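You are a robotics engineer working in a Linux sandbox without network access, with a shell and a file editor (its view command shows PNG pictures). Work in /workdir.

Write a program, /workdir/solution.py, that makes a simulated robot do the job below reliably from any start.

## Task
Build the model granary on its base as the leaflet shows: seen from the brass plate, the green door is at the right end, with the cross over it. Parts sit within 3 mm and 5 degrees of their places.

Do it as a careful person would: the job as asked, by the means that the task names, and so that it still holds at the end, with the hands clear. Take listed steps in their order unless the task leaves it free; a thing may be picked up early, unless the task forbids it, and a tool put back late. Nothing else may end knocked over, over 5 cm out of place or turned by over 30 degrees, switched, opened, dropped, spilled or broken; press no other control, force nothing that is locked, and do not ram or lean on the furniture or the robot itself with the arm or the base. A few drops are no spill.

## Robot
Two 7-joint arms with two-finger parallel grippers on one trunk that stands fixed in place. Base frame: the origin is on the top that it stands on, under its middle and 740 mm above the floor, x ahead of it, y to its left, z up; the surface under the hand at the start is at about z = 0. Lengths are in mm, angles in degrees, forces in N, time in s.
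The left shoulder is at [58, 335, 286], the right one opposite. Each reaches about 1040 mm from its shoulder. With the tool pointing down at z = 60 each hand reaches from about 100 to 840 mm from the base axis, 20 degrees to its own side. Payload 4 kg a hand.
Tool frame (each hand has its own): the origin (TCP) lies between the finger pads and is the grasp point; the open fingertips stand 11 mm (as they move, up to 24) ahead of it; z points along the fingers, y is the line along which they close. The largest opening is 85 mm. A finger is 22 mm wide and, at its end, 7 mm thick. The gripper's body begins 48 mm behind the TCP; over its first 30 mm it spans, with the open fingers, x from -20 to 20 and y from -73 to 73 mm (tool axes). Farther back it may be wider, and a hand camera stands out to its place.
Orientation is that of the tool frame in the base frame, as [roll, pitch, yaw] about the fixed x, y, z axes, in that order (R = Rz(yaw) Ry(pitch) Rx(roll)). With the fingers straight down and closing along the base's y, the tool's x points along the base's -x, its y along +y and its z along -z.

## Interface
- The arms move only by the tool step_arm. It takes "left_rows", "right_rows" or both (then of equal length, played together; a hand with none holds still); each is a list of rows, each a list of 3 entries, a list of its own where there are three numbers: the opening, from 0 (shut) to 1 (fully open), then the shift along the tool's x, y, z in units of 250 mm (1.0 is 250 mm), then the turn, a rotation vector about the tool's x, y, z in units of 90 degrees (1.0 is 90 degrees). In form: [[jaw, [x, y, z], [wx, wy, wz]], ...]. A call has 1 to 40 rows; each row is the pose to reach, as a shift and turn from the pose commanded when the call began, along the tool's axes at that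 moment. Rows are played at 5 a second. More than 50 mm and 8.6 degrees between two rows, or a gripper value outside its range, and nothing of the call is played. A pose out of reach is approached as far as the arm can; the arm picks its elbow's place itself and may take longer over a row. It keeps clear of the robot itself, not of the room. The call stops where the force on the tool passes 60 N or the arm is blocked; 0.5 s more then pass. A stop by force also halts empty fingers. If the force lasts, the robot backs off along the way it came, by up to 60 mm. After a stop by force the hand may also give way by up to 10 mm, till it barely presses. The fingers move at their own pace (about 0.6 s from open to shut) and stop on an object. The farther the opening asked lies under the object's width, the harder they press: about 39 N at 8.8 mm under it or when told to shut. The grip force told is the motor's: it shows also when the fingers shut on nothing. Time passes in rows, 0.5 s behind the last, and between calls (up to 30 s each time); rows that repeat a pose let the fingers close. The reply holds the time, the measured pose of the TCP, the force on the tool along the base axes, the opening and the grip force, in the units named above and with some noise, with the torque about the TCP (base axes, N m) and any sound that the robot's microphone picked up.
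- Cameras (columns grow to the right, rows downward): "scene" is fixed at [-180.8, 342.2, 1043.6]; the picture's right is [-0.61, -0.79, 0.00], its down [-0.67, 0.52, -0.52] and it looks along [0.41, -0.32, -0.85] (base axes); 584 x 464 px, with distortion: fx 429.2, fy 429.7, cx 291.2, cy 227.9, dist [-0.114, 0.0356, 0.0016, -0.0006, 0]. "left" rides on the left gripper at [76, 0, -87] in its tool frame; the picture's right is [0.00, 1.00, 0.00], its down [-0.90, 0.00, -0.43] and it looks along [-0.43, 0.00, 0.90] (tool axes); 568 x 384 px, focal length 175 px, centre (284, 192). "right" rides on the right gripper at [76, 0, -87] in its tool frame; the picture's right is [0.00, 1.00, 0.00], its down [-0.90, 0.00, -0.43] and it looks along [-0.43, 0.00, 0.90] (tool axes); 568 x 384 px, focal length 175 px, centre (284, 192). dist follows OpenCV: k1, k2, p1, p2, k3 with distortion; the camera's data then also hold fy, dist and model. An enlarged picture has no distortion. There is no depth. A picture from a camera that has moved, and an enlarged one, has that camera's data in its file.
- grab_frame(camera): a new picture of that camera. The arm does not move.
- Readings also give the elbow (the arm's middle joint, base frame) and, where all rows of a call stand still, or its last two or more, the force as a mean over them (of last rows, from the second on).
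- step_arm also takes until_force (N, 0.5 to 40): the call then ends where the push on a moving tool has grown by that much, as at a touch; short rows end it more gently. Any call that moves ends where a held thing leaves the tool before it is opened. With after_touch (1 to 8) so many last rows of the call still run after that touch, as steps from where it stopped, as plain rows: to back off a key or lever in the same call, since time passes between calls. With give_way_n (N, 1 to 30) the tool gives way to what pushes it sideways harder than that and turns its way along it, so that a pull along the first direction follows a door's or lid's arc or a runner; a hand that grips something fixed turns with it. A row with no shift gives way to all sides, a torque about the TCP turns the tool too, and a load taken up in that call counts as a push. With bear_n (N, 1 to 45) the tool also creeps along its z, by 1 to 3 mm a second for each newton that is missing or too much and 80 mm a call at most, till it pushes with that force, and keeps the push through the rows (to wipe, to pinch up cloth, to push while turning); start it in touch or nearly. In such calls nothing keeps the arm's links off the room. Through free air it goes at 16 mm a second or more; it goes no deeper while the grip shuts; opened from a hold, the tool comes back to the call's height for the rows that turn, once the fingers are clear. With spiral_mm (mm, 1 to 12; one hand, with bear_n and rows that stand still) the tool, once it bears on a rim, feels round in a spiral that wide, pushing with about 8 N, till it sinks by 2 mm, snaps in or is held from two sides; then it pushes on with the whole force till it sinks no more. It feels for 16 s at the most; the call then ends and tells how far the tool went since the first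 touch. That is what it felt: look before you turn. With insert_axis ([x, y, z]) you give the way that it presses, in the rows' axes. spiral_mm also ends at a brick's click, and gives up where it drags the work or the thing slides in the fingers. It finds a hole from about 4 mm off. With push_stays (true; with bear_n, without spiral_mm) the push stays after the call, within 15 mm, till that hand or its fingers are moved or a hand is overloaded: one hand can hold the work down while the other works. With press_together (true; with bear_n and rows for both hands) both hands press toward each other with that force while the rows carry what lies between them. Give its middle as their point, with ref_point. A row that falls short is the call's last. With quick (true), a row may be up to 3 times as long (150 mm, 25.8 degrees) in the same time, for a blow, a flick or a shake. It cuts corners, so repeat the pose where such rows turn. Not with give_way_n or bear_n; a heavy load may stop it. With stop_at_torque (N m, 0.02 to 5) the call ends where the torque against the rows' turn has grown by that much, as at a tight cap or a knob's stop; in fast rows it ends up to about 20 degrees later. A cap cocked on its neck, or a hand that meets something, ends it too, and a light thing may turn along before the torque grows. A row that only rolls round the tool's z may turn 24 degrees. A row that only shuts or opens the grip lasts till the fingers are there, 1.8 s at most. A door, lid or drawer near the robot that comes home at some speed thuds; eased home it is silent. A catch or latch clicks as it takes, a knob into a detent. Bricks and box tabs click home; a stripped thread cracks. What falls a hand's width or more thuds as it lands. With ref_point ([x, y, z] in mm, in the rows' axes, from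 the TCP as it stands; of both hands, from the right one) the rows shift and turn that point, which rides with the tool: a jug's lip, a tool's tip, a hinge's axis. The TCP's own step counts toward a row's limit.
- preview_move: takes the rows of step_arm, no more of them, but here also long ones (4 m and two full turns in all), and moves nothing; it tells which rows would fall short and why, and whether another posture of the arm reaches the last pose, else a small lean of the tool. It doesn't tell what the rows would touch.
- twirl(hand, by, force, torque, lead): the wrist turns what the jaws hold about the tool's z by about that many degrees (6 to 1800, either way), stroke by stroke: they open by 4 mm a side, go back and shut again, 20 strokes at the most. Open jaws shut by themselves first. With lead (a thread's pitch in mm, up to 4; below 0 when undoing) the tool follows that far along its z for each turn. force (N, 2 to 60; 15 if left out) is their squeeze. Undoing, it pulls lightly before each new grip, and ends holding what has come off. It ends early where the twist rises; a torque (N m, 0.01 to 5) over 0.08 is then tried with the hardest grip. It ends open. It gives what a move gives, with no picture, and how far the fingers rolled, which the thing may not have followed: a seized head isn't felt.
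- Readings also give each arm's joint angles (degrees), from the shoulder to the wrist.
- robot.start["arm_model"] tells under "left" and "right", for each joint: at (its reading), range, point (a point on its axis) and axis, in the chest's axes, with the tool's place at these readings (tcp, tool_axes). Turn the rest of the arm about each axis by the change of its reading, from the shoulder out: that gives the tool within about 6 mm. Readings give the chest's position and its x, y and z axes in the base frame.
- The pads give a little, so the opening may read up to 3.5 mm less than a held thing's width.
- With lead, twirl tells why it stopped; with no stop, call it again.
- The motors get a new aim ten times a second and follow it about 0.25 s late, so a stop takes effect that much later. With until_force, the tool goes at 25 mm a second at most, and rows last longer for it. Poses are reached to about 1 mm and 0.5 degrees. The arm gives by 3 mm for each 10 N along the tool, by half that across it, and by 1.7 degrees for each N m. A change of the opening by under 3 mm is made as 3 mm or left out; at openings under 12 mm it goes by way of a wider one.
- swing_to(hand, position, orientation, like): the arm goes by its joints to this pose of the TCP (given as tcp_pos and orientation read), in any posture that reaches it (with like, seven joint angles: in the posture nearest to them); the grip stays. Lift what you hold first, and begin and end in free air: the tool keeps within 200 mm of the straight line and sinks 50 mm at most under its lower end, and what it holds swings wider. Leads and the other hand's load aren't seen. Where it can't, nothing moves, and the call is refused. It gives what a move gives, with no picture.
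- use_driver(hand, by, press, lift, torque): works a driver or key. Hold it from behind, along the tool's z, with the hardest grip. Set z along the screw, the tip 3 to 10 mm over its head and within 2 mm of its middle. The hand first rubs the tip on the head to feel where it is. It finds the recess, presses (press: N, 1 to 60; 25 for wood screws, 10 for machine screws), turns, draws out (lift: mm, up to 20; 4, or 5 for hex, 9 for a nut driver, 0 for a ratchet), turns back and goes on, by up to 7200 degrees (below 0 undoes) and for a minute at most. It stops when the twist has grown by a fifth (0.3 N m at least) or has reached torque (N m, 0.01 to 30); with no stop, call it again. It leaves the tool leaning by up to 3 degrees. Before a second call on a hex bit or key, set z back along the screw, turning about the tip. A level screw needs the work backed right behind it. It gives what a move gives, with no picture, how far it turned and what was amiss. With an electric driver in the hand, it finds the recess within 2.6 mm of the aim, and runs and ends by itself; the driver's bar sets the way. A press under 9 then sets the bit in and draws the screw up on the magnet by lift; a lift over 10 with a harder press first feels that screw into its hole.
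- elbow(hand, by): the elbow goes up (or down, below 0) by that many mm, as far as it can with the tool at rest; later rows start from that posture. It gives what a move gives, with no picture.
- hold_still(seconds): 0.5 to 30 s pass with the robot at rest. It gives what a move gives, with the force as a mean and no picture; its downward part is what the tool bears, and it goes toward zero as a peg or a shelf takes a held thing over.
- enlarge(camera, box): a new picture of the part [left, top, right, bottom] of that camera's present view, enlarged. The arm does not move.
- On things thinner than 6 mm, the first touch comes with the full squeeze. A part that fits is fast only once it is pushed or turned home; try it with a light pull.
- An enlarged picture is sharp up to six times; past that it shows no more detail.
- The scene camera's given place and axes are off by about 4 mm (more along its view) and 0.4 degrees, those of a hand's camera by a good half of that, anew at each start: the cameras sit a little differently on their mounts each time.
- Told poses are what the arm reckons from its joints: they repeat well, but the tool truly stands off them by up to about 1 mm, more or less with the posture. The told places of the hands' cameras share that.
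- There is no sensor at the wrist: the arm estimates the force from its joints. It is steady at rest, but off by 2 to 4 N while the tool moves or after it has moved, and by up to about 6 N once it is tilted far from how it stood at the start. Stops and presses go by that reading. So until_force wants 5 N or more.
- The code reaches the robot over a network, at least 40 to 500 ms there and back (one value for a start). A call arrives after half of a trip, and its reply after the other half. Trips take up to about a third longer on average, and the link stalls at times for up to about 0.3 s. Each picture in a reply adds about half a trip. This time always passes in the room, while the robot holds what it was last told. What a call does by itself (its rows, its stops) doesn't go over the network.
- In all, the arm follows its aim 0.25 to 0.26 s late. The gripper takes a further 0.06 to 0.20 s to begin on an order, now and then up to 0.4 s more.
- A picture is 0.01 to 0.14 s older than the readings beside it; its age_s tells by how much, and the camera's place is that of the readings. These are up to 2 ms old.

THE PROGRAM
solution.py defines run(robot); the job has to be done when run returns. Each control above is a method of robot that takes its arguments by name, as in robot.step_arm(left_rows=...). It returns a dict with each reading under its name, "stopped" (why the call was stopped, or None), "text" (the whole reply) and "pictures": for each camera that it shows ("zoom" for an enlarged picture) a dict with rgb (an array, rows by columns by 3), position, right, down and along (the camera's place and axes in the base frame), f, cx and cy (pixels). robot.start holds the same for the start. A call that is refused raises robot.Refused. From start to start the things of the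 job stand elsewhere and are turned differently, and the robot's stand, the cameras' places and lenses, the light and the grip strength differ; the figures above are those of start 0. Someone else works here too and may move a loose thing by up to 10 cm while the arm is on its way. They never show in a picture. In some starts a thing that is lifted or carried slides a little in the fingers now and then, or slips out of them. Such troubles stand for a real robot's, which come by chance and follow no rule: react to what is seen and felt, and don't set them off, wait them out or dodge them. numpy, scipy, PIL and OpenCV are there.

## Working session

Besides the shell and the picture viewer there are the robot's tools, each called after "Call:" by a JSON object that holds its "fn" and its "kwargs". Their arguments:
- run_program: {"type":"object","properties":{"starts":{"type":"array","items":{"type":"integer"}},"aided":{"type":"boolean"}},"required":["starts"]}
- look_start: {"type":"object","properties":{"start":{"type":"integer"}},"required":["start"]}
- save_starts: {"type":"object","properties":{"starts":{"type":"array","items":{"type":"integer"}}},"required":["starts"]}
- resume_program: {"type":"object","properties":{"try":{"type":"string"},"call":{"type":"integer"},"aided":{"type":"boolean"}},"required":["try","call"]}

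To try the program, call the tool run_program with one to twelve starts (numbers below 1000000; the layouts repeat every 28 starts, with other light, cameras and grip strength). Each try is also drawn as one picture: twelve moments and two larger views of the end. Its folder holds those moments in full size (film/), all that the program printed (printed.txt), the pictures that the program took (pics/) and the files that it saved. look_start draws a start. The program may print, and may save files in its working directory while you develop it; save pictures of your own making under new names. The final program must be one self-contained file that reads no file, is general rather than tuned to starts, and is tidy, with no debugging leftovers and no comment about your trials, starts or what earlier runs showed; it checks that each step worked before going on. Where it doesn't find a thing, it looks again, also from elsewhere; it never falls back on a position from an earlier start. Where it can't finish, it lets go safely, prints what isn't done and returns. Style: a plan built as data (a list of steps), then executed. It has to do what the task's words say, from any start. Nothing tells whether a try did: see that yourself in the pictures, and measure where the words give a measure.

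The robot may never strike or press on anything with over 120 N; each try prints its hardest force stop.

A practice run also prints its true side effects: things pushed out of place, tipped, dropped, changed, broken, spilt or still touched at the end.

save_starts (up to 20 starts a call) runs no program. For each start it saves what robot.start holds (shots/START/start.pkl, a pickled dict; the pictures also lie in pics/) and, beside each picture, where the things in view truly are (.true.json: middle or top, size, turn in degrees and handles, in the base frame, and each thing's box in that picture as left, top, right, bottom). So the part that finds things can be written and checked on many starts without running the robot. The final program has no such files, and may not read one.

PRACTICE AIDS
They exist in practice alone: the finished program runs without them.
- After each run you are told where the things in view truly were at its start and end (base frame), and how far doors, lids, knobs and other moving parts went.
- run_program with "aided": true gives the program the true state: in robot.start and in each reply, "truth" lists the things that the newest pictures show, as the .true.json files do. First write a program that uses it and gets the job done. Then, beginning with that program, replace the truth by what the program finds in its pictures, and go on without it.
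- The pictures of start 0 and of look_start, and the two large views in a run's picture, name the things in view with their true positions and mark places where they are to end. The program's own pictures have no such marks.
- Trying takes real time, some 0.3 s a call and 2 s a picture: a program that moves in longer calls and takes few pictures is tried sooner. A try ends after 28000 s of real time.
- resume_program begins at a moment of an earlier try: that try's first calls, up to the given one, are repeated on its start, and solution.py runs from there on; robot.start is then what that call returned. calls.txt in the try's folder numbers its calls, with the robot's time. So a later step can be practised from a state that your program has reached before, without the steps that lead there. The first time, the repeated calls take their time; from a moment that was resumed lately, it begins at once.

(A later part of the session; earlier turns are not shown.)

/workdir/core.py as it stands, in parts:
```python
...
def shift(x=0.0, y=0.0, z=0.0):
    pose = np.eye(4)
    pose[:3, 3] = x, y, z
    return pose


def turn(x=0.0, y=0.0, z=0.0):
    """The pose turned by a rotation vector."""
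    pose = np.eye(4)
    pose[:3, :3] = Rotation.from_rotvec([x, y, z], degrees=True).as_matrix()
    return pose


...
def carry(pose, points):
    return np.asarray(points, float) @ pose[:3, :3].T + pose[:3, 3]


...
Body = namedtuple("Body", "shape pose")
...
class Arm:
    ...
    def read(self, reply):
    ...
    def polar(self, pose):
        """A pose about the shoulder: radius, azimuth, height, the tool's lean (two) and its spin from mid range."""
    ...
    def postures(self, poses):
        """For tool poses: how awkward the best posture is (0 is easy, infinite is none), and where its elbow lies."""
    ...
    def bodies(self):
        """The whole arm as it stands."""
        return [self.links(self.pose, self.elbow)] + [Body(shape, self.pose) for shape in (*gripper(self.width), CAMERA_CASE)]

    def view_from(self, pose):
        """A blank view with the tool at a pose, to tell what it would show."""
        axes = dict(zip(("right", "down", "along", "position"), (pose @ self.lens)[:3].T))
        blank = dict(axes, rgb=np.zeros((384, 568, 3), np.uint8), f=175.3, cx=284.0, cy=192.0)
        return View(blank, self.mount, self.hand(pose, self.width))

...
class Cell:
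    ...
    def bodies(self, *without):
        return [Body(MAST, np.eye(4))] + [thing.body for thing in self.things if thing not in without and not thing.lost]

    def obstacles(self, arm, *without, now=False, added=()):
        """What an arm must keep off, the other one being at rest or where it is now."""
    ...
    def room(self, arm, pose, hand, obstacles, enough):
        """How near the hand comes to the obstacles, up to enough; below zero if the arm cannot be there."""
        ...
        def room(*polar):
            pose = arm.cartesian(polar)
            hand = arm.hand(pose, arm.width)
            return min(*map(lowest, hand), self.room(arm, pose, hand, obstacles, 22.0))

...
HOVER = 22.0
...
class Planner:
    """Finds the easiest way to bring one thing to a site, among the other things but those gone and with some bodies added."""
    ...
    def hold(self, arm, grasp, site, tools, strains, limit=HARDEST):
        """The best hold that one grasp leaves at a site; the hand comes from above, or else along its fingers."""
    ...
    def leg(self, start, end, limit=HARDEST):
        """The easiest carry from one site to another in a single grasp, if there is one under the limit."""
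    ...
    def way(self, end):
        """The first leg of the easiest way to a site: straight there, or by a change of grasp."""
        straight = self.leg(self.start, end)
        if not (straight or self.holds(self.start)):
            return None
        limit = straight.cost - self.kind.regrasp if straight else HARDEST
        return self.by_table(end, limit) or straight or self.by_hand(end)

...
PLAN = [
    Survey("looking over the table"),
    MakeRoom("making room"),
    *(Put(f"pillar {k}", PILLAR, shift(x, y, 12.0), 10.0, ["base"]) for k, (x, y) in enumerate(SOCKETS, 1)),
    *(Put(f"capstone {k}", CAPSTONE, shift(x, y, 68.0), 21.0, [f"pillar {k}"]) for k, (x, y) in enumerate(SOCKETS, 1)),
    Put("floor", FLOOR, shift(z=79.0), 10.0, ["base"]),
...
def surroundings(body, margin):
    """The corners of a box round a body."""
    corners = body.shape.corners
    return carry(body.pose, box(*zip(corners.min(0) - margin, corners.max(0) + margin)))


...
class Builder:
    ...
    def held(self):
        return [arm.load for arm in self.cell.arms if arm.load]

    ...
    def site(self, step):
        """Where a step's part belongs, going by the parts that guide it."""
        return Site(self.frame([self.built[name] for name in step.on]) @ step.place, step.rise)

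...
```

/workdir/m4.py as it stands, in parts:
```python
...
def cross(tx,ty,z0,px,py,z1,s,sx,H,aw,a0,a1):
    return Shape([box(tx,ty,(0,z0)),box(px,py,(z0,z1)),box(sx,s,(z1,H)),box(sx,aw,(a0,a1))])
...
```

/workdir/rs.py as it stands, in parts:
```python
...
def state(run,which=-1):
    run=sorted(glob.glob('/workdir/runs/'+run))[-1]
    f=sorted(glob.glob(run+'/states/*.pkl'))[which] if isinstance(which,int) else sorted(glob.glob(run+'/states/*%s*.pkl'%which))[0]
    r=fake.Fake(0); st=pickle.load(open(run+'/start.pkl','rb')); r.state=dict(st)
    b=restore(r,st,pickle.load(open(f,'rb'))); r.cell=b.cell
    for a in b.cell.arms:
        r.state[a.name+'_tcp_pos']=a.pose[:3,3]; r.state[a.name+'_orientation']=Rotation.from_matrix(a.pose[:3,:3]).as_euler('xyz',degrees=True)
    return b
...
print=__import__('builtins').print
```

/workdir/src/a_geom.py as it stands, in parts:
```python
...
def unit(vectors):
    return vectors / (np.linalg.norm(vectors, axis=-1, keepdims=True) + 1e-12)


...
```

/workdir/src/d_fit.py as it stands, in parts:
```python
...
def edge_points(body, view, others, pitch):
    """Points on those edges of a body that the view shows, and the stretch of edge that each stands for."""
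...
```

View /workdir/v/a.png

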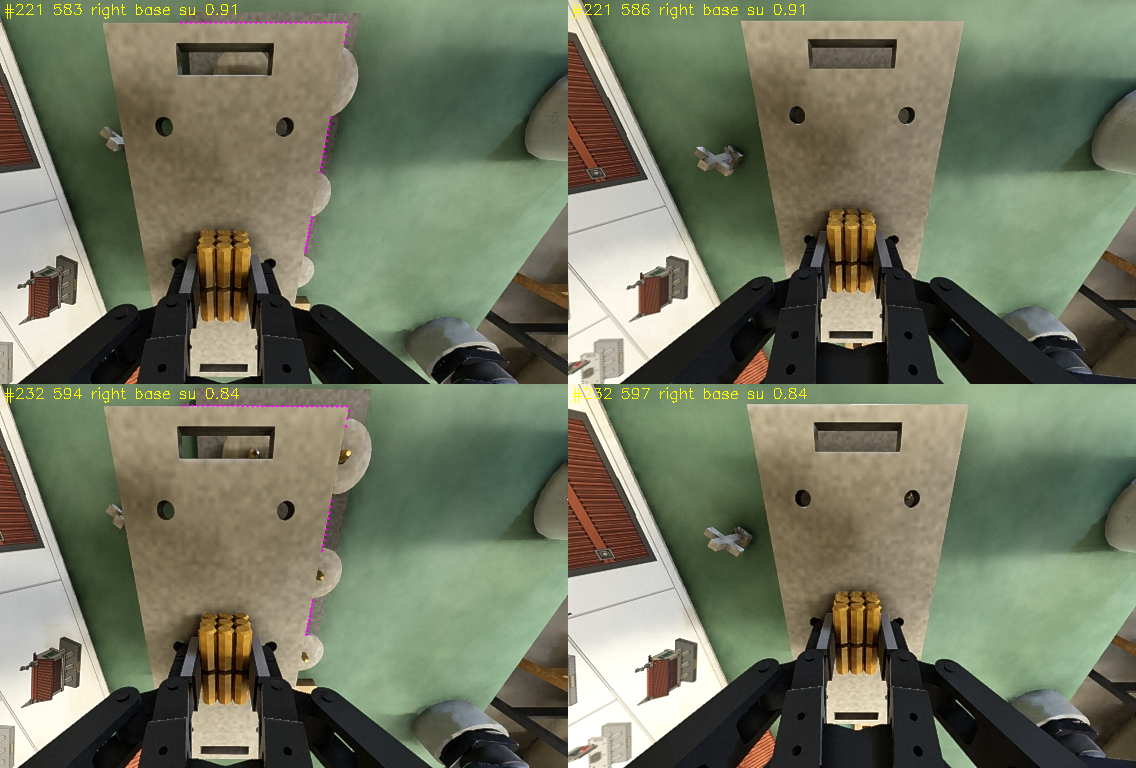

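```bash
cd /workdir; cat rs.py; cat src/f_arm.py
```

```text
"offline: restore a saved state with the fake robot"
import sys,glob,pickle
src=open('/workdir/core.py').read()+open('/workdir/devlog.py').read()
exec(compile(src,'core+devlog','exec'))
log=lambda *a: None
import fake
SAVE[0]=False
def state(run,which=-1):
    run=sorted(glob.glob('/workdir/runs/'+run))[-1]
    f=sorted(glob.glob(run+'/states/*.pkl'))[which] if isinstance(which,int) else sorted(glob.glob(run+'/states/*%s*.pkl'%which))[0]
    r=fake.Fake(0); st=pickle.load(open(run+'/start.pkl','rb')); r.state=dict(st)
    b=restore(r,st,pickle.load(open(f,'rb'))); r.cell=b.cell
    for a in b.cell.arms:
        r.state[a.name+'_tcp_pos']=a.pose[:3,3]; r.state[a.name+'_orientation']=Rotation.from_matrix(a.pose[:3,:3]).as_euler('xyz',degrees=True)
    return b
def views_of(run,b,lo,hi):
    run=sorted(glob.glob('/workdir/runs/'+run))[-1]; c=b.cell; W={a:[] for a in c.arms}
    old=[(a.pose,a.elbow,a.width) for a in c.arms]
    for f in sorted(glob.glob(run+'/views/*.pkl')):
        if lo<=int(f[-8:-4])<=hi:
            d=pickle.load(open(f,'rb')); P=d['pose']; arm=[a for a in c.arms if a.name==d['hand']][0]
            v=View(dict(rgb=cv2.imdecode(d['jpg'],-1),right=P[:3,0],down=P[:3,1],along=P[:3,2],position=P[:3,3],f=d['focus'],cx=d['centre'][0]+.5,cy=d['centre'][1]+.5),arm.mount,[Body(s,d['tool']) for s in gripper(d['width'])])
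            v.tint=arm.tint; v.extra=d; v.name='%d %s'%(d['n'],d['hand'])
            for a,(p,e,w) in zip(c.arms,d['arms']): a.pose,a.elbow,a.width=p,e,w
            W[arm].append(c.screened(arm,v))
    for a,(p,e,w) in zip(c.arms,old): a.pose,a.elbow,a.width=p,e,w
    return W
def crops(V,p,bodies,half=45,sc=3,n=4,images=None):
    import dev; ims=[]
    for k,v in enumerate(V):
        u=v.project(np.array(p,float))
        if v.shows(u,5):
            if images is not None: keep=v.rgb; v.rgb=(np.clip(images[k]@np.array([[0,1,0],[1,0,0],[1,1,0],[1,1,1.]]),0,1)*255).astype(np.uint8)
            im=cv2.copyMakeBorder(dev.draw(v,bodies,sc=sc),half*sc,half*sc,half*sc,half*sc,cv2.BORDER_CONSTANT); x,y=(u*sc).astype(int)
            if images is not None: v.rgb=keep
            im=im[y:y+2*half*sc,x:x+2*half*sc].copy(); cv2.putText(im,v.name,(3,14),0,.5,(255,0,255),1); ims.append(im)
    return ims
print=__import__('builtins').print
# ---------------------------------------------------------------- one arm

UPPER_ARM, FOREARM, FULL_REACH = 421.0, 314.5, 728.0


def between(start, end, step):
    """Poses along the straight way from one pose to another, the last included."""
    move = offset(start, end)
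    count = int(max(1, np.ceil(np.linalg.norm(move[:3]) / step), np.ceil(np.linalg.norm(move[3:]) / 7.0)))
    return [nudge(start, move * k / count) for k in range(1, count + 1)]


class Arm:
    """Moves one hand, and takes its pictures."""

    def __init__(self, robot, name):
        self.robot, self.name = robot, name
        model = robot.start["arm_model"][name]
        self.shoulder = np.array([*model["point"][0][:2], model["point"][1][2]]) + robot.start["chest position"]
        self.side = np.sign(self.shoulder[1])
        self.column = Shape([loft(*(circle(98, z, *self.shoulder[:2], 12) for z in (0, 335)))])
        self.mount = np.eye(4)
        self.tint = self.load = self.held = self.grasp = None
        self.shunned, self.waits = [], False
        self.read(robot.start)
        self.aim, self.jaw = self.pose, min(self.width, OPENING)
        self.lens = inverse(self.pose) @ View(robot.start["pictures"][name]).told

    def read(self, reply):
        self.pose = shift(*reply[self.name + "_tcp_pos"])
        self.pose[:3, :3] = Rotation.from_euler("xyz", reply[self.name + "_orientation"], degrees=True).as_matrix()
        self.width = reply[self.name + "_gripper_width"]
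        self.squeeze = reply[self.name + "_finger_force"]
        self.force = np.array(reply[self.name + "_ft_force"])
        self.joints = np.array(reply[self.name + "_joint angles"])
        self.elbow = np.array(reply[self.name + "_elbow"])

    def rows(self, poses):
        rows, spin = [], np.zeros(3)
        for pose in poses:
            move = offset(np.eye(4), inverse(self.aim) @ pose)
            spin = min((move[3:] + 360.0 * k * unit(move[3:]) for k in (0, -1, 1)), key=lambda s: np.linalg.norm(s - spin))
            rows.append([self.jaw / OPENING, (move[:3] / 250).tolist(), (spin / 90).tolist()])
        return {self.name + "_rows": rows}

    def can_follow(self, poses):
        """Whether the robot's own preview finds the poses in reach and clear of itself."""
        try:
            reply = self.robot.preview_move(**self.rows(poses))
        except self.robot.Refused:
            return False
        return not any("short" in key for key in reply)

    def follow(self, poses, **options):
        """Play the poses as rows; returns why the arm stopped early, if it did."""
        while poses:
            count = next((k for k, pose in enumerate(poses[:40]) if apart(self.aim, pose)[1] > 120.0), 40)
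            part, poses = poses[:count], poses[count:]
            reply = self.robot.step_arm(**self.rows(part), **options)
            self.read(reply)
            distance, angle = apart(self.pose, part[-1])
            stopped = reply["stopped"] or ("fell short" if distance > 4.0 + 0.02 * apart(self.aim, self.pose)[0] or angle > 2.0 else None)
            self.aim = self.pose if stopped or distance > 4.0 or options.get("bear_n") else part[-1]
            self.watch_load(stopped)
            if stopped:
                return stopped
        return None

    def watch_load(self, stopped):
        """Keep up with where the held part is, and notice if it has gone."""
        if self.load:
            part = self.load
            part.pose = self.pose @ self.held
            if self.width < self.grasp.width - 4.5 or "left the tool" in (stopped or ""):
                self.load = None
                raise Lost(part, "slipped out of the fingers")

    def move(self, goal, step=40.0, **options):
        return self.follow(between(self.aim, goal, step), **options)

    def home_in(self, goal, step=8.0):
        """Move to a pose, and take up what the readings then show to be left."""
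        for _ in range(5):
            self.move(goal, step)
            error = offset(self.pose, goal)
            if np.abs(error[:2] @ self.level_axes()).max() < 0.55 and np.abs(error[3:]).max() < 0.45:
                return
            self.aim = self.pose

    def level_axes(self):
        """The line of closing and the one across it, on the table's plane."""
        return turn(z=bearing(self.pose[:, 1]))[:2, :2]

    def set_jaw(self, width):
        self.jaw = float(np.clip(width, 0.0, OPENING))
        self.follow([self.aim])

    def untwist(self):
        """Bring the elbow back over the line from shoulder to wrist; the tool ends where it began."""
        like = self.joints.copy()
        like[0], like[2] = -self.side * bearing(carry(self.aim, -WRIST * UP) - self.shoulder), 0.0
        angles = Rotation.from_matrix(self.aim[:3, :3]).as_euler("xyz", degrees=True)
        try:
            reply = self.robot.swing_to(hand=self.name, position=self.aim[:3, 3].tolist(), orientation=angles.tolist(), like=like.tolist())
        except self.robot.Refused:
            return
        self.read(reply)
        self.aim = self.pose if reply["stopped"] else self.aim
        self.watch_load(reply["stopped"])

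    def polar(self, pose):
        """A pose about the shoulder: radius, azimuth, height, the tool's lean (two) and its spin from mid range."""
        reach = pose[:2, 3] - self.shoulder[:2]
        local = turn(z=-bearing(reach)) @ pose
        axis = np.cross(-UP, local[:3, 2])
        lean = unit(axis) * np.degrees(np.arctan2(np.linalg.norm(axis), -local[2, 2]))
        spin = bearing((turn(*-lean) @ local)[:3, 0])
        return np.array([np.linalg.norm(reach), bearing(reach), pose[2, 3], lean[0], lean[1], spin])

    def cartesian(self, polar):
        radius, azimuth, height, lean_x, lean_y, spin = polar
        foot = shift(*self.shoulder[:2]) @ turn(z=azimuth) @ shift(radius, 0.0, height)
        return foot @ turn(lean_x, lean_y) @ turn(z=spin + 180.0) @ DOWN

    def polar_now(self):
        polar = self.polar(self.aim)
        wound = -self.side * (self.joints[6] + self.joints[4] * np.cos(np.radians(self.joints[5])))
        polar[5] = wound + wrap(polar[5] - wound)
        return polar

    def arc(self, start, end, rate=1.0):
        """Poses from one polar pose to another, so many to a row's length; the last is included."""
        change = end - start
        length = np.linalg.norm([change[0], np.radians(change[1]) * max(start[0], end[0]), change[2]])
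        angle = np.linalg.norm(change[3:5]) + abs(change[5] + change[1]) + 0.3 * abs(change[1])
        count = int(np.ceil(rate * max(length / 42.0, angle / 7.5)))
        return [self.cartesian(start + change * k / count) for k in range(1, count + 1)]

    def raised(self, polar, height):
        """The polar pose at another height, drawn in as far as the arm's reach asks."""
        polar = np.array([polar[0], polar[1], height, *polar[3:]])
        while polar[0] > 400.0 and np.linalg.norm(carry(self.cartesian(polar), -WRIST * UP) - self.shoulder) > FULL_REACH - 3.0:
            polar[0] -= 5.0
        return polar

    def postures(self, poses):
        """For tool poses: how awkward the best posture is (0 is easy, infinite is none), and where its elbow lies."""
        poses = np.asarray(poses)[:, None]
        tool = poses[..., :3, 2]
        reach = poses[..., :3, 3] - WRIST * tool - self.shoulder
        span = np.linalg.norm(reach, axis=-1, keepdims=True)
        ahead = reach / span
        side = unit(np.cross(UP, ahead))
        out = np.minimum((span ** 2 + UPPER_ARM ** 2 - FOREARM ** 2) / (2 * span), UPPER_ARM - 0.1)
        swivel = np.radians(np.arange(-60.0, 61.0, 10.0))[:, None]
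        elbow = out * ahead + np.sqrt(UPPER_ARM ** 2 - out ** 2) * (np.cos(swivel) * np.cross(ahead, side) + np.sin(swivel) * side)
        fore = unit(reach - elbow)
        hinge, wrist = unit(np.cross(elbow, fore)), unit(np.cross(fore, tool))
        cosines = [(hinge * wrist).sum(-1), (fore * tool).sum(-1), -(wrist * poses[..., :3, 1]).sum(-1)]
        roll, bend, spin = np.degrees(np.arccos(np.clip(cosines, -1, 1)))
        span = span[..., 0]
        cost = (swivel[:, 0] / 1.2) ** 2 + (roll / 120.0) ** 2
        for excess in ((20.0 - bend) / 15.0, (bend - 100.0) / 12.0, (spin - 135.0) / 25.0, (span - 700.0) / 28.0, (275.0 - span) / 23.0):
            cost += np.maximum(excess, 0.0) ** 2
        cost[(roll > 160.0) | (bend > 113.0) | (spin > 168.0) | (span < 252.0) | (span > FULL_REACH)] = np.inf
        return cost.min(1), self.shoulder + elbow[np.arange(len(cost)), cost.argmin(1)]

    def strain(self, poses, hovers):
        """How awkward it is to work at tool poses, coming from others."""
        strain = np.maximum(self.postures(poses)[0], self.postures(hovers)[0])
        strain += (np.maximum(-self.side * poses[:, 1, 3] - 40.0, 0.0) / 110.0) ** 2
        for shunned in self.shunned:
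            near = np.linalg.norm(poses[:, :2, 3] - shunned[:2, 3], axis=1) < 70.0
            strain += near * np.where(np.einsum("kij,ij->k", poses[:, :3, :3], shunned[:3, :3]) > 2.9, 30.0, 6.0)
        return strain

    def links(self, pose, elbow):
        """The arm from the table to the wrist."""
        pieces = [self.column.corners, strut(self.shoulder, elbow, 120), strut(elbow, carry(pose, -WRIST * UP), 110)]
        return Body(Shape(pieces), np.eye(4))

    def hand(self, pose, width):
        """The gripper at a pose, with what it holds."""
        bodies = [Body(shape, pose) for shape in gripper(width)]
        return bodies + ([Body(self.load.shape, pose @ self.held)] if self.load else [])

    def bodies(self):
        """The whole arm as it stands."""
        return [self.links(self.pose, self.elbow)] + [Body(shape, self.pose) for shape in (*gripper(self.width), CAMERA_CASE)]

    def view_from(self, pose):
        """A blank view with the tool at a pose, to tell what it would show."""
        axes = dict(zip(("right", "down", "along", "position"), (pose @ self.lens)[:3].T))
        blank = dict(axes, rgb=np.zeros((384, 568, 3), np.uint8), f=175.3, cx=284.0, cy=192.0)
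        return View(blank, self.mount, self.hand(pose, self.width))

    def enlarge(self, box_):
        reply = self.robot.enlarge(camera=self.name, box=[float(side) for side in box_])
        view = View(reply["pictures"]["zoom"], self.mount)
        self.pose = view.told @ inverse(self.lens)
        view.screens = self.hand(self.pose, self.width)
        view.tint = self.tint
        return view

    def photograph(self, points, margin=0.0):
        """A picture enlarged as far as it can be with the points, and a margin of pixels, in it."""
        whole = self.view_from(self.pose)
        pixels = np.clip(whole.project(points), 0, whole.size)
        half = whole.size / 2 * np.clip(((np.ptp(pixels, axis=0) + 2 * margin) / whole.size).max(), 1 / 6, 1.0)
        middle = np.clip((pixels.min(0) + pixels.max(0)) / 2, half, whole.size - half)
        return self.enlarge([*(middle - half), *(middle + half)])
```

```bash
cd /workdir; cat src/h_cell.py
```

```text
# ---------------------------------------------------------------- the table with both arms over it

LARGE = (LEAFLET, BASE, ROOF, FLOOR, WALL_RACK, TRAY, GABLE_RACK)
STANDS = (BASE, WALL_RACK, TRAY, GABLE_RACK)
SMALL = (PILLAR,) * 6 + (CAPSTONE,) * 6 + (CROSS, PINNACLE)
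SURVEY_HEIGHT = 335.0

Obstacles = namedtuple("Obstacles", "bodies cloud tall")


def explore(start, end, free):
    """Chains of polar poses from one to another, found by growing trees of free moves from both until they meet."""
    dice, scale = np.random.default_rng(0), np.array([1.0, 7.0, 1.0, 5.0, 5.0, 1.5])
    low = np.minimum(np.minimum(start, end) - [30, 25, 0, 15, 15, 30], [220, 180, 400, 0, 0, 0])
    high = np.maximum(np.maximum(start, end) + [30, 25, 60, 15, 15, 30], [450, -180, 380, 0, 0, 0])

    def grow(tree, goal):
        chain = tree[np.linalg.norm(([one[-1] for one in tree] - goal) * scale, axis=1).argmin()]
        for via in np.linspace(chain[-1], goal, 2 + int(np.linalg.norm((goal - chain[-1]) * scale) / 45.0))[1:]:
            if not free(chain[-1], via):
                break
            chain = chain + [via]
            tree.append(chain)
        return chain

    trees = [[start]], [[end]]
    for k in range(400):
        one = grow(trees[k % 2], dice.uniform(low, high))
        other = grow(trees[1 - k % 2], one[-1])
        if np.allclose(one[-1], other[-1]):
            chain, vias = (one + other[::-1])[::(-1) ** k], [start]
            while len(chain) > 1:
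                chain = chain[next((far for far in range(len(chain) - 1, 1, -1) if free(chain[0], chain[far])), 1):]
                vias.append(chain[0])
            yield vias
            trees = [[start]], [[end]]


class Cell:
    """Knows where things are, and moves the arms between them."""

    def __init__(self, robot):
        self.arms = [Arm(robot, name) for name in ("left", "right")]
        self.things, self.tried = [], []
        self.corners = table_outline([View(picture) for picture in robot.start["pictures"].values()])
        self.top = Body(Shape([np.array([[x, y, z] for x, y in self.corners for z in (-1.0, 0.0)])]), np.eye(4))
        middles = (self.corners + np.roll(self.corners, 1, 0)) / 2
        self.outward = unit(middles - self.corners.mean(0))
        self.rims = (middles * self.outward).sum(1)
        half_widths = np.linalg.norm(middles - self.corners.mean(0), axis=1)
        self.long_sides = half_widths < half_widths.mean()
        self.set_bounds(self.long_sides & (self.rims > 200.0))

    def set_bounds(self, walls):
        """Keep the arms inside those of the table's edges where a wall may stand, and near its ends."""
        self.bounds = self.rims + np.where(walls, -25.0, np.where(self.long_sides, 400.0, 55.0))
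        self.rests = {}
        for arm in self.arms:
            poses = [arm.cartesian([290.0, arm.side * azimuth, 350.0, 0.0, 0.0, 0.0]) for azimuth in range(70, -31, -10)]
            self.rests[arm] = next((pose for pose in poses if self.within_bounds(carry(pose, gripper(OPENING)[1].corners), 15.0)), poses[-1])

    def within_bounds(self, points, margin=0.0):
        return (points[..., :2] @ self.outward.T + margin < self.bounds).all()

    def on_table(self, points, margin=0.0):
        return (points[..., :2] @ self.outward.T + margin < self.rims).all(-1)

    def other(self, arm):
        return self.arms[1 - self.arms.index(arm)]

    def bodies(self, *without):
        return [Body(MAST, np.eye(4))] + [thing.body for thing in self.things if thing not in without and not thing.lost]

    def obstacles(self, arm, *without, now=False, added=()):
        """What an arm must keep off, the other one being at rest or where it is now."""
        other = self.other(arm)
        rest = self.rests[other]
        idle = [other.links(rest, other.postures([rest])[1][0]), Body(gripper(OPENING)[1], rest), Body(CAMERA_CASE, rest)]
        bodies = [*self.bodies(arm.load, *without), *added, *(other.bodies() if now or other.waits else idle), Body(arm.column, np.eye(4))]
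        cloud = np.vstack([carry(pose, shape.skin(5.0 if shape.radius < 160 else 14.0)) for shape, pose in bodies])
        return Obstacles(bodies, cloud[cloud[:, 2] > 1.0], [body for body in bodies[:-1] if body.shape.radius > 160])

    def room(self, arm, pose, hand, obstacles, enough):
        """How near the hand comes to the obstacles, up to enough; below zero if the arm cannot be there."""
        (strain,), (elbow,) = arm.postures([pose])
        forearm = np.linspace(elbow, carry(pose, -WRIST * UP), 5)
        hand = hand + [Body(CAMERA_CASE, pose)]
        corners = np.vstack([carry(body.pose, body.shape.corners) for body in hand])
        if not (np.isfinite(strain) and self.within_bounds(corners) and self.within_bounds(forearm, 40.0)):
            return -1.0
        if clearance(forearm, obstacles.tall, 70.0) < 70.0 or min(lowest(hand[1]), lowest(hand[-1])) < 6.0:
            return -1.0
        low, high = corners.min(0) - enough, corners.max(0) + enough
        cloud = obstacles.cloud[obstacles.cloud[:, 2] > low[2]]
        least = clearance(cloud[((cloud > low) & (cloud < high)).all(1)], hand, enough)
        return clearance(corners, obstacles.bodies, least) if 0.0 < least < min(enough, 8.0) else least

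    def detours(self, arm, start, end):
        """Polar poses to pass on the way: up, in towards the shoulder, round it, out and down; the plainest first."""
        far, top = max(start[0], end[0]), max(start[2], end[2])
        ways = itertools.product((0.0, 35.0, 70.0, 120.0, 180.0, 260.0), [far] + [radius for radius in (520.0, 400.0, 290.0) if radius < far])
        for lift, radius in sorted(ways, key=lambda way: way[0] + 1.2 * (far - way[1])):
            high = [arm.raised(polar, top + lift) for polar in (start, end)]
            yield [start, high[0], *(np.array([min(polar[0], radius), *polar[1:]]) for polar in high), high[1], end]

    def routes(self, arm, goal):
        """Free ways to a pose, as lists of poses; plain ones that keep well clear of everything come first."""
        start, end = arm.polar_now(), arm.polar(goal)
        obstacles = self.obstacles(arm, now=True)

        @functools.cache
        def room(*polar):
            pose = arm.cartesian(polar)
            hand = arm.hand(pose, arm.width)
            return min(*map(lowest, hand), self.room(arm, pose, hand, obstacles, 22.0))

        def free(a, b):
            poses = arm.arc(a, b, 1.0 if margin > 20.0 else 2.0)
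            for polar in (arm.polar(pose).round(3) for pose in poses[len(poses) // 2::-1] + poses[len(poses) // 2:]):
                needs = [room(*one) - 3.0 + 0.06 * max(apart(arm.cartesian(one), arm.cartesian(polar))[0] - 60.0, 0.0) for one in (start, end)]
                if room(*polar) < min(margin, *needs):
                    return False
            return True

        for margin, plain in ((22.0, True), (12.0, True), (16.0, False), (9.0, False)):
            for vias in self.detours(arm, start, end) if plain else explore(start, end, free):
                if all(itertools.starmap(free, itertools.pairwise(vias))):
                    legs = itertools.starmap(arm.arc, itertools.pairwise(vias))
                    yield [pose for leg in legs for pose in leg + leg[-1:]][:-1]

    def pass_along(self, arm, path):
        """Follow a path stretch by stretch, keeping the elbow from straying; tells whether it got to the end."""
        obstacles = self.obstacles(arm, now=True)
        for start in range(0, len(path), 12):
            if arm.follow(path[start:start + 12]):
                return False
            if abs(arm.joints[2]) > 35.0 and self.room(arm, arm.aim, arm.hand(arm.aim, arm.width), obstacles, 30.0) >= 30.0:
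                arm.untwist()
        return True

    def follow_route(self, arm, goal, onward):
        """Take the first route that the robot can follow, also on to the onward poses; tells whether it got there."""
        for path in itertools.islice(self.routes(arm, goal), 8):
            if not path or arm.can_follow(path[::-max(2, len(path) // 18)][::-1] + onward):
                if self.pass_along(arm, path):
                    return True
                arm.move(shift(z=30.0) @ arm.aim)
                break
        return False

    def give_way(self, arm):
        """Take the other arm out of this one's way, unless it is holding something out to it."""
        if not self.other(arm).waits:
            self.park(self.other(arm))

    def travel(self, arm, goal, *onward):
        self.give_way(arm)
        if not self.follow_route(arm, goal, list(onward)):
            if next(self.routes(arm, goal), None) is not None:
                self.park(arm)
            if not self.follow_route(arm, goal, list(onward)):
                arm.shunned.append(goal)
                raise Trouble(f"the {arm.name} arm finds no way to {goal[:3, 3].round()}")

    def at_rest(self, arm):
        return max(apart(arm.aim, self.rests[arm])) < 5.0

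    def park(self, arm):
        if not (self.at_rest(arm) or any(self.follow_route(arm, self.rests[arm], []) for _ in range(2))):
            raise Trouble(f"the {arm.name} arm finds no way back")

    def stations(self, points, count):
        """Arms and poses, clear above everything, from which the points are all seen from several sides; untried ones if they will do."""
        choices = []
        for arm in self.arms:
            obstacles = self.obstacles(arm)
            rings = ((270.0, 12.0), (300.0, -5.0), (430.0, 0.0), (580.0, 0.0), (760.0, -25.0))
            for (radius, lean), azimuth, spin in itertools.product(rings, range(-75, 106, 20), (0.0, -80.0, 80.0)):
                pose = arm.cartesian([radius, arm.side * azimuth, SURVEY_HEIGHT, 0.0, lean, spin])
                if pose[1, 3] * arm.side > -60.0 and pose[0, 3] > 0.0:
                    view = arm.view_from(pose)
                    pixels, steepness = view.project(points), -unit(points - view.eye)[:, 2]
                    seen = view.shows(pixels, 25) & (pixels[:, 1] < 205)
                    if seen.any() and self.room(arm, pose, view.screens, obstacles, 30.0) >= 30.0:
                        seen &= ~hidden(view.eye, points, obstacles.tall + [Body(arm.column, np.eye(4))])
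                        choices.append((arm, pose, seen * np.clip((steepness - 0.5) / 0.25, 0, 1), view.eye))
        sights, eyes = np.array([choice[2] for choice in choices]), np.reshape([choice[3] for choice in choices], (-1, 3))
        chosen, covered = [], np.zeros(len(points))
        fresh = np.clip(cdist(eyes, [np.zeros(3), *self.tried]).min(1) / 100.0, 0.2, 1)
        for _ in range(min(count, len(choices))):
            best = np.argmax(fresh * (sights @ 0.5 ** covered))
            chosen.append(choices[best][:2])
            self.tried.append(eyes[best])
            covered += sights[best]
            fresh *= np.clip(np.linalg.norm(eyes - eyes[best], axis=1) / 160.0, 0, 1)
        return chosen

    def look_round(self, points, count):
        """Wide pictures of the points from several stations, as lists by arm."""
        views = {arm: [] for arm in self.arms}
        stations = self.stations(points, count)
        while stations:
            def effort(k):
                arm, pose = stations[k]
                change = (arm.polar(pose) - arm.polar_now()) * [1.0, 8.0, 1.0, 5.0, 5.0, 5.0]
                return np.linalg.norm(change) + 5000.0 * self.at_rest(arm)

            arm, pose = stations.pop(min(range(len(stations)), key=effort))
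            try:
                self.travel(arm, pose)
            except Trouble:
                continue
            for half, shown in zip(([0, 20, 284, 212], [284, 20, 568, 212]), (np.less, np.greater)):
                if shown(arm.view_from(pose).project(points)[:, 0], 284).any():
                    views[arm].append(self.screened(arm, arm.enlarge(half)))
        return views

    def spots(self, spacing):
        """Points all over that part of the table which the arms reach."""
        points = Grid(self.corners.min(0), self.corners.max(0), spacing).points.reshape(-1, 2)
        points = np.column_stack([points, np.zeros(len(points))])
        nearest = np.min([np.linalg.norm(points[:, :2] - arm.shoulder[:2], axis=1) for arm in self.arms], axis=0)
        return points[self.on_table(points, 20.0) & (nearest < 1040.0) & (nearest > 60.0) & (points[:, 0] > -40.0)]

    def screened(self, arm, view):
        """One arm's view, knowing where both arms may be in its way."""
        view.screens += arm.bodies()[:1] + self.other(arm).bodies()
        return view

    def first_survey(self):
        """Look over the whole table with both hands; returns each arm's views."""
        for arm in self.arms:
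            start = arm.polar_now()
            high = arm.raised(start, max(start[2], SURVEY_HEIGHT))
            arm.follow(arm.arc(start, high) + arm.arc(high, high * [1, 1, 1, 0, 0, 0]))
            arm.untwist()
        return self.look_round(self.spots(40.0), 15)

    def forget_all(self):
        """Begin with the whole kit, none of it found yet."""
        self.things = [Thing(kind, np.eye(4)) for kind in LARGE + SMALL]
        for carrier in list(self.things):
            for kind, place in carrier.kind.cargo:
                self.things.append(Thing(kind, place))
                self.things[-1].carrier = carrier
            self.mark(carrier, lost=True)

    def riders(self, thing):
        return [rider for rider in self.things if rider.carrier is thing]

    def mark(self, thing, lost):
        for one in [thing] + self.riders(thing):
            one.lost = lost

    def identify(self, views, kinds, least):
        """Note where the views show lost things of the given kinds."""
        wanted = [thing for thing in self.things if thing.lost and thing.carrier is None and thing.kind in kinds]
        known = self.bodies() + [Body(arm.column, np.eye(4)) for arm in self.arms]
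        for found in recognise([thing.kind for thing in wanted], views, known, self.top, least) if wanted else ():
            thing = next(thing for thing in wanted if thing.lost and thing.kind is found.kind)
            reversed_ = (thing.kind is BASE or thing.kind.cargo) and apart(found.pose, thing.pose)[1] > 90.0
            self.relocate(thing, found.pose @ turn(z=180.0 if reversed_ else 0.0))
            self.mark(thing, lost=False)

    def of_kind(self, kind):
        return [thing for thing in self.things if thing.kind is kind and not thing.lost]

    def identify_all(self, views, small=True):
        for kind in LARGE:
            self.identify(views, [kind], 0.12)
        for least in (0.5, 0.42, 0.34, 0.26, 0.15) * small:
            self.identify(views, SMALL, least)

    def take_stock(self, by_arm):
        """Calibrate the hand cameras on the large things, then find everything."""
        views = sum(by_arm.values(), [])
        for arm, own in by_arm.items():
            arm.tint = table_tint(own)
            for view in own:
                view.tint = arm.tint
        for small in (False, True):
            self.forget_all()
            self.identify_all(views, small)
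            for arm, own in by_arm.items():
                arm.mount = calibrate(own, [thing.body for thing in self.things if thing.kind is not LEAFLET and not thing.lost])
                for view in own:
                    view.remount(arm.mount)

    def with_panel(self, panel, choices, views):
        """Which of the choices, each a thing and a pose for it, has the panel; looks again if the views do not tell."""
        for _ in range(3):
            votes = []
            for thing, pose in choices:
                contrast, pixels = panel_contrast(panel, pose, views, self.bodies(thing))
                votes.append(np.clip(contrast - 0.18, -0.2, 0.2) * min(pixels, 200.0))
            if np.ptp(votes) > 8.0:
                return choices[np.argmax(votes)]
            ahead = np.vstack([carry(pose, panel.outer + 40.0 * panel.normal) for _, pose in choices])
            views = views + sum(self.look_round(ahead, 5).values(), [])
        raise Trouble(f"the {panel.name} is not to be seen")

    def orient(self, views):
        """Tell the base's front by its plate, the door gable by its door, and the wall's side by the leaflet."""
        for leaflet in self.of_kind(LEAFLET):
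            nearness = np.where(self.long_sides, self.rims - self.outward @ leaflet.pose[:2, 3], np.inf)
            self.set_bounds(nearness == nearness.min())
        if not (self.of_kind(BASE) and self.of_kind(GABLE_RACK)):
            raise Trouble("the base or the gables are not to be found")
        base, pose = self.with_panel(BRASS_PLATE, [(base, base.pose @ turn(z=yaw)) for base in self.of_kind(BASE) for yaw in (0, 180)], views)
        base.pose, base.place = pose, np.eye(4)
        gable, _ = self.with_panel(GREEN_DOOR, [(gable, gable.pose) for gable in self.of_kind(PLAIN_GABLE)], views)
        gable.kind, gable.shape = DOOR_GABLE, DOOR_GABLE.shape

    def relocate(self, thing, pose):
        """Note a thing's new pose; whatever it carries goes with it."""
        for rider in self.riders(thing):
            rider.pose = pose @ inverse(thing.pose) @ rider.pose
        thing.pose = pose

    def review(self, views, things):
        """Count as lost those of the things that the views should show plainly and do not."""
        loads = [arm.load for arm in self.arms]
        for thing in things:
            if not (thing.lost or thing in loads):
                found = fit(thing.body, views, self.bodies(thing, *loads), None, freedom((2, 2, 1, 0, 0, 1)))
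                if found.count > 25 and found.support < 0.25:
                    self.mark(thing, lost=True)

    def hunt_for(self, part, views, radius):
        """Note where the views show a lost part, however it lies."""
        things = [thing for thing in self.things if not thing.lost and thing.kind is not LEAFLET]
        pose = hunt(part, views, things, self.bodies(*things), self.top, radius + part.shape.radius)
        if pose is not None:
            part.pose, part.lost = levelled(pose, 85.0 / part.shape.radius), False

    def search(self, thing):
        """Look for a lost thing, first round where it was and then farther off.  A built part counts as there unless it is seen elsewhere."""
        self.mark(thing, lost=True)
        stands = [one for one in self.things if one.kind in STANDS]
        parts = [one for one in self.things if one.kind not in STANDS + (LEAFLET,)]
        spots, last = self.spots(30.0), carry(thing.pose, thing.shape.centre)
        for radius, count in ((110.0, 4), (110.0, 5), (250.0, 7), (np.inf, 15))[0 if thing.pose[:2, 3].any() else -1:]:
            near = spots[np.linalg.norm(spots[:, :2] - last[:2], axis=1) < radius + thing.shape.radius]
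            views = sum(self.look_round(np.vstack([near, *[last] * 10]), count).values(), [])
            self.review(views, stands)
            for kind in STANDS:
                self.identify(views, [kind], 0.12)
            self.review(views, parts)
            for part in sorted((part for part in parts if part.lost), key=lambda part: part is not thing):
                if views and apart(part.pose, thing.pose)[0] - 250.0 < radius < np.inf:
                    self.hunt_for(part, views, radius)
                if part.place is not None:
                    part.lost = False
                elif not (part.carrier and part.carrier.lost):
                    part.carrier = None
            if count > 4:
                self.identify_all(views)
            if not thing.lost:
                return self.tried.clear()
        raise Trouble(f"the {thing.kind.name} is nowhere to be seen")
```

```bash
cd /workdir; export OMP_NUM_THREADS=1; ls runs/027_start10/states | grep floor | head -4; cat > t60.py <<'E'
from rs import *
b=state(sys.argv[1],sys.argv[2]); step=PLAN[b.done]; print(step.name)
part=b.held()[0]; site=b.site(step); leg=Planner(b.cell,part).way(site); hold=leg.put; arm=hold.arm
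guides=[b.built[n] for n in step.on]
region=np.vstack([surroundings(Body(part.shape, hold.site.pose), 28.0)] + [surroundings(g.body, 5.0) for g in guides])
hover=shift(z=step.rise+HOVER)@hold.tool; print(hover[:3,3],arm.name,arm.polar(hover))
self=b.hands; obstacles=self.cell.obstacles(arm); low,high=region.min(0),region.max(0)
for distance, heading, lift in itertools.product((50,130), range(0, 360, 45), (15.0, 50.0)):
    pose = shift(*carry(turn(z=heading), [distance, 0.0, lift])) @ hover
    view, seen = arm.view_from(pose), 0.0
    for thing in guides:
        points, stretch = edge_points(thing.body, view, self.cell.bodies(thing, arm.load), 5.0)
        inside = ((points > low) & (points < high)).all(1)
        seen += np.sqrt((np.linalg.norm(stretch, axis=1) / np.linalg.norm(points - view.eye, axis=1))[inside].sum())
    print(distance,heading,lift,'%.2f strain %.1f room %.1f'%(seen,arm.postures([pose])[0][0],self.cell.room(arm, pose, view.screens, obstacles, 14.0)))
E
python3 t60.py 027_start10 0579
```

```text
0563_floor.pkl
0579_floor.pkl
0591_floor.pkl
0602_floor.pkl
floor
[ 365.52 -205.21  149.34] right [ 330.06   22.23  149.34    0.02    0.09 -101.75]
50 0 15.0 0.77 strain 0.0 room 14.0
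50 0 50.0 0.76 strain 0.0 room 14.0
50 45 15.0 1.08 strain 0.0 room 14.0
50 45 50.0 0.00 strain 0.0 room 14.0
50 90 15.0 0.29 strain 0.0 room 14.0
50 90 50.0 0.30 strain 0.0 room 14.0
50 135 15.0 0.30 strain 0.0 room 14.0
50 135 50.0 0.73 strain 0.0 room 14.0
50 180 15.0 0.77 strain 0.0 room 14.0
50 180 50.0 0.75 strain 0.0 room 14.0
50 225 15.0 0.73 strain 0.0 room 14.0
50 225 50.0 0.00 strain 0.0 room 14.0
50 270 15.0 0.00 strain 0.0 room 14.0
50 270 50.0 0.00 strain 0.0 room 14.0
50 315 15.0 0.00 strain 0.0 room 14.0
50 315 50.0 0.00 strain 0.0 room 14.0
130 0 15.0 0.84 strain 0.0 room 14.0
130 0 50.0 0.79 strain 0.0 room 14.0
130 45 15.0 0.82 strain 0.0 room 14.0
130 45 50.0 0.78 strain 0.0 room 14.0
130 90 15.0 0.30 strain 0.0 room 14.0
130 90 50.0 0.31 strain 0.0 room 14.0
130 135 15.0 0.73 strain 0.0 room 14.0
130 135 50.0 0.73 strain 0.0 room 14.0
130 180 15.0 0.97 strain 0.0 room 14.0
130 180 50.0 0.86 strain 0.0 room 14.0
130 225 15.0 0.76 strain 0.0 room 14.0
130 225 50.0 0.70 strain 0.0 room 14.0
130 270 15.0 0.00 strain 0.0 room 14.0
130 270 50.0 0.00 strain 0.0 room 14.0
130 315 15.0 0.83 strain 0.0 room 14.0
130 315 50.0 0.75 strain 0.0 room 14.0
```

```bash
cd /workdir; export OMP_NUM_THREADS=1; python3 - <<'E'
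import re
s=open('t60.py').read()
s=s.replace("(50,130), range(0, 360, 45), (15.0, 50.0)","(50,130,190), range(0, 360, 45), (15.0,)")
s=s.replace("    print(distance","""        n=unit(np.cross(stretch,points-view.eye))[:,:2]; w=inside*np.linalg.norm(stretch, axis=1) / np.linalg.norm(points - view.eye, axis=1); D=abs(np.linalg.det(n.T*w@n))**.25
    print('%.2f'%D,len(points),distance""")
open('t60.py','w').write(s)
E
python3 t60.py 027_start10 0579; grep -n "^BASE\|^FLOOR\|^PILLAR\|^CAPSTONE\|^SOCKETS" -A3 src/c_parts.py | head -40; grep -n "def hidden" -A28 src/a_geom.py
```

```text
floor
[ 365.52 -205.21  149.34] right [ 330.06   22.23  149.34    0.02    0.09 -101.75]
0.42 25 50 0 15.0 0.77 strain 0.0 room 14.0
0.70 57 50 45 15.0 1.08 strain 0.0 room 14.0
0.00 4 50 90 15.0 0.29 strain 0.0 room 14.0
0.00 4 50 135 15.0 0.30 strain 0.0 room 14.0
0.41 26 50 180 15.0 0.77 strain 0.0 room 14.0
0.36 20 50 225 15.0 0.73 strain 0.0 room 14.0
0.00 0 50 270 15.0 0.00 strain 0.0 room 14.0
0.00 0 50 315 15.0 0.00 strain 0.0 room 14.0
0.51 34 130 0 15.0 0.84 strain 0.0 room 14.0
0.49 35 130 45 15.0 0.82 strain 0.0 room 14.0
0.00 6 130 90 15.0 0.30 strain 0.0 room 14.0
0.44 30 130 135 15.0 0.73 strain 0.0 room 14.0
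0.56 50 130 180 15.0 0.97 strain 0.0 room 14.0
0.48 23 130 225 15.0 0.76 strain 0.0 room 14.0
0.00 0 130 270 15.0 0.00 strain 0.0 room 14.0
0.54 24 130 315 15.0 0.83 strain 0.0 room 14.0
0.94 104 190 0 15.0 1.57 strain 0.0 room 14.0
0.52 46 190 45 15.0 0.88 strain 0.0 room 14.0
0.30 35 190 90 15.0 0.63 strain 0.0 room 14.0
0.57 52 190 135 15.0 0.89 strain 0.0 room 14.0
0.97 169 190 180 15.0 1.92 strain 0.8 room 14.0
0.61 51 190 225 15.0 1.10 strain 0.8 room 14.0
0.27 6 190 270 15.0 0.48 strain 0.0 room 14.0
0.53 29 190 315 15.0 0.90 strain 0.0 room 14.0
57:SOCKETS = [(x, y) for x in (-78.0, 0.0, 78.0) for y in (-29.1, 29.1)]
58-ENDS = (103.8, -103.8)
59-ROOF_SLOPE = slab((-121.4, 121.4), [(0, 40.25), (60.2, 4.65), (58.1, 0), (0, 34.6)])
60-BALL = loft(*(circle(8.2 * np.cos(a), 50.2 + 4.1 * np.sin(a), sides=12) for a in np.radians(range(-75, 76, 30))))
--
62:BASE = Kind("base", Shape([box(270, 140, (0, 22)), box(70, (-70.5, -70), (4, 19))],
63-                          [(oblong(15, 15, 22, x, y), UP) for x, y in SOCKETS]), "grey", 1)
64:PILLAR = Kind("pillar", Shape([box(13.5, 13.5, (0, 10.6)), loft(oblong(23.1, 23.1, 10.6), oblong(17.3, 17.3, 56)),
65-                               loft(circle(5.9, 56, sides=12), circle(5.9, 74, sides=12), circle(2.9, 77, sides=12))]),
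66-              "grey", 4, [Grip((0, 0, 44), "x", 20.0, (14, 7)), Grip((0, 0, 24), "x", 22.0, (7,), 4.0, (0,))],
67-              [turn(y=angle) for angle in (93.65, 72, 50, 115)])
68:CAPSTONE = Kind("capstone", Shape([loft(circle(41.5, 0), circle(41.9, 7.55), circle(7.3, 10.5))], [(circle(7.3, 10.55, sides=12), UP)]),
69-                "grey", 24, [Grip((0, 0, 4.4), "x", 41.5, (3.2, 2.2, 1.2), 0.0, (0, -4, 4, -7, 7, -9, 9))], [turn(y=180)])
70:FLOOR = Kind("floor", Shape([box(232, 100, (0, 12)), box(47, 25, (12, 36.5))],
71-                            [(circle(8.2, 12, x, y, 12), UP) for x, y in SOCKETS] + [(oblong(10.4, 41, 12, x), UP) for x in ENDS]),
72-             "grey", 2, [Grip((0, 0, 24), "y", 25.0, (9, 5)), Grip((0, 0, 24), "x", 47.0, (9, 5), 0.4), Grip((0, 40, 6), "z", 12.0, (8,), 9.0, (0,))])
73-GABLE_GRIPS = [Grip((0, 0, 72), "x", 16.0, (14,)), Grip((0, 0, -6), "y", 40.0, (4, 2), 2.0, (0, -4, 4, -7, 7, -9, 9)),
212:def hidden(eye, points, bodies):
213-    """Which of the points the bodies hide from the eye."""
214-    covered = np.zeros(len(points), bool)
215-    middles, radii = spheres(bodies)
216-    along = (middles - eye) @ unit(points - eye).T
217-    nearest = np.clip(along, 0.0, np.linalg.norm(points - eye, axis=1))
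218-    near = nearest * (2 * along - nearest) > (((middles - eye) ** 2).sum(1) - radii ** 2)[:, None]
219-    for k in np.flatnonzero(near.any(1)):
220-        doubtful, back = near[k] & ~covered, inverse(bodies[k].pose)
221-        covered[doubtful] = bodies[k].shape.blocks(carry(back, eye), carry(back, points[doubtful]))
222-    return covered
223-
224-
225-def clearance(points, bodies, enough):
226-    """How near the points come to the bodies, if that is less than enough."""
227-    middles, radii = spheres(bodies)
228-    near = cdist(middles, points) < radii[:, None] + max(enough, 0.0)
229-    gaps = [bodies[k].shape.distance(carry(inverse(bodies[k].pose), points[near[k]])).min() for k in np.flatnonzero(near.any(1))]
230-    return min([enough] + gaps)
231-
232-
```

```bash
cd /workdir; grep -n "def runview" -A14 dev.py; grep -n "def showfits" -A14 dev.py; cat ed.py; cat src/b_grip.py
```

```text
108:def runview(run,n,screens=3):
109-    d=pickle.load(open(f'{run}/views/{n:04d}.pkl','rb')); d['rgb']=cv2.imdecode(d['jpg'],-1); v=toview(d,d['mount']); v.tint=d['tint']; v.name=f"{n} {d['hand']}"
110-    if d['load'] and screens>2: v.screens.append(Body(KINDS[d['load'][0]].shape,d['tool']@d['load'][1]))
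111-    return v
112-def showfits(run,ids,cols=3,gain=1.3,prior=False,sc=1):
113-    F=pickle.load(open(f'{run}/fits.pkl','rb')); ims=[]
114-    for i in ids:
115-        f=F[i]
116-        for n,k in zip(f['views'],f['screens']):
117-            v=runview(run,n,k); v.name=f"#{i} {v.name} {f['kind']} su {f['support']:.2f}"
118-            ims.append(draw(v,[Body(KINDS[f['kind']].shape,f['prior' if prior else 'pose'])],others=[Body(KINDS[a].shape,b) for a,b in f['others']],gain=gain))
119-    sheet(ims,min(cols,len(ims)),sc=sc)
112:def showfits(run,ids,cols=3,gain=1.3,prior=False,sc=1):
113-    F=pickle.load(open(f'{run}/fits.pkl','rb')); ims=[]
114-    for i in ids:
115-        f=F[i]
116-        for n,k in zip(f['views'],f['screens']):
117-            v=runview(run,n,k); v.name=f"#{i} {v.name} {f['kind']} su {f['support']:.2f}"
118-            ims.append(draw(v,[Body(KINDS[f['kind']].shape,f['prior' if prior else 'pose'])],others=[Body(KINDS[a].shape,b) for a,b in f['others']],gain=gain))
119-    sheet(ims,min(cols,len(ims)),sc=sc)
def sub(f,a,b,n=1):
    f=f if '/' in f or f.endswith('.py') else __import__('glob').glob(f'/workdir/src/{f}_*.py')[0]
    s=open(f).read(); assert s.count(a)>=1,(f,a); assert n!=1 or s.count(a)==1,('many',f,a); open(f,'w').write(s.replace(a,b))
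def func(f,name,new):
    "replace a def (method or function) by name"
    import re
    f=__import__('glob').glob(f'/workdir/src/{f}_*.py')[0]; L=open(f).read().split('\n')
    i=[k for k,l in enumerate(L) if re.match(r'\s*(def|class) %s[(:]'%name,l)]; assert len(i)==1,(name,i); i=i[0]
    ind=len(L[i])-len(L[i].lstrip()); j=i+1
    while j<len(L) and (not L[j].strip() or len(L[j])-len(L[j].lstrip())>ind): j+=1
    while not L[j-1].strip(): j-=1
    if new is None:
        while j<len(L) and not L[j].strip(): j+=1
    open(f,'w').write('\n'.join(L[:i]+([] if new is None else new.strip('\n').split('\n'))+L[j:]))
# ---------------------------------------------------------------- the gripper

OPENING = 85.0
WRIST = 309.5
_grippers = {}


def fingertip(width):
    """How far the fingertips stand ahead of the TCP at an opening."""
    return 24.2 - 57.15 + np.sqrt(57.15 ** 2 - (width / 2 - 5.3) ** 2)


def gripper(width):
    """The hand's shape at an opening, as (fingers, everything behind them)."""
    width = round(2 * width) / 2
    if width not in _grippers:
        y, z = width / 2, fingertip(width)
        finger = [box(22, (y, y + 7.5), (z - 37.5, z)), box(16, (y + 7.5, y + 14.5), (z - 40, z - 7))]
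        linkage = slab((-19.5, 19.5), [(y + 1, z - 39), (y + 17, z - 38), (y + 34, z - 47), (73, -70), (70, -96), (8, -80)])
        hand = [linkage, mirrored(linkage, 1), box(40, 84, (-95, -47)),
                loft(circle(80, -85, sides=10), circle(80, -230, sides=10)),
                loft(circle(80, -230, sides=10), circle(110, -300, sides=10), circle(100, -360, sides=10)),
                box((-57, -30), 34, (-123, -81)), box((35, 80), 96, (-176, -135))]
        _grippers[width] = Shape(finger + [mirrored(piece, 1) for piece in finger]), Shape(hand)
    return _grippers[width]


CAMERA_CASE = Shape([box((38, 98), 28, (-125, -80))])
```

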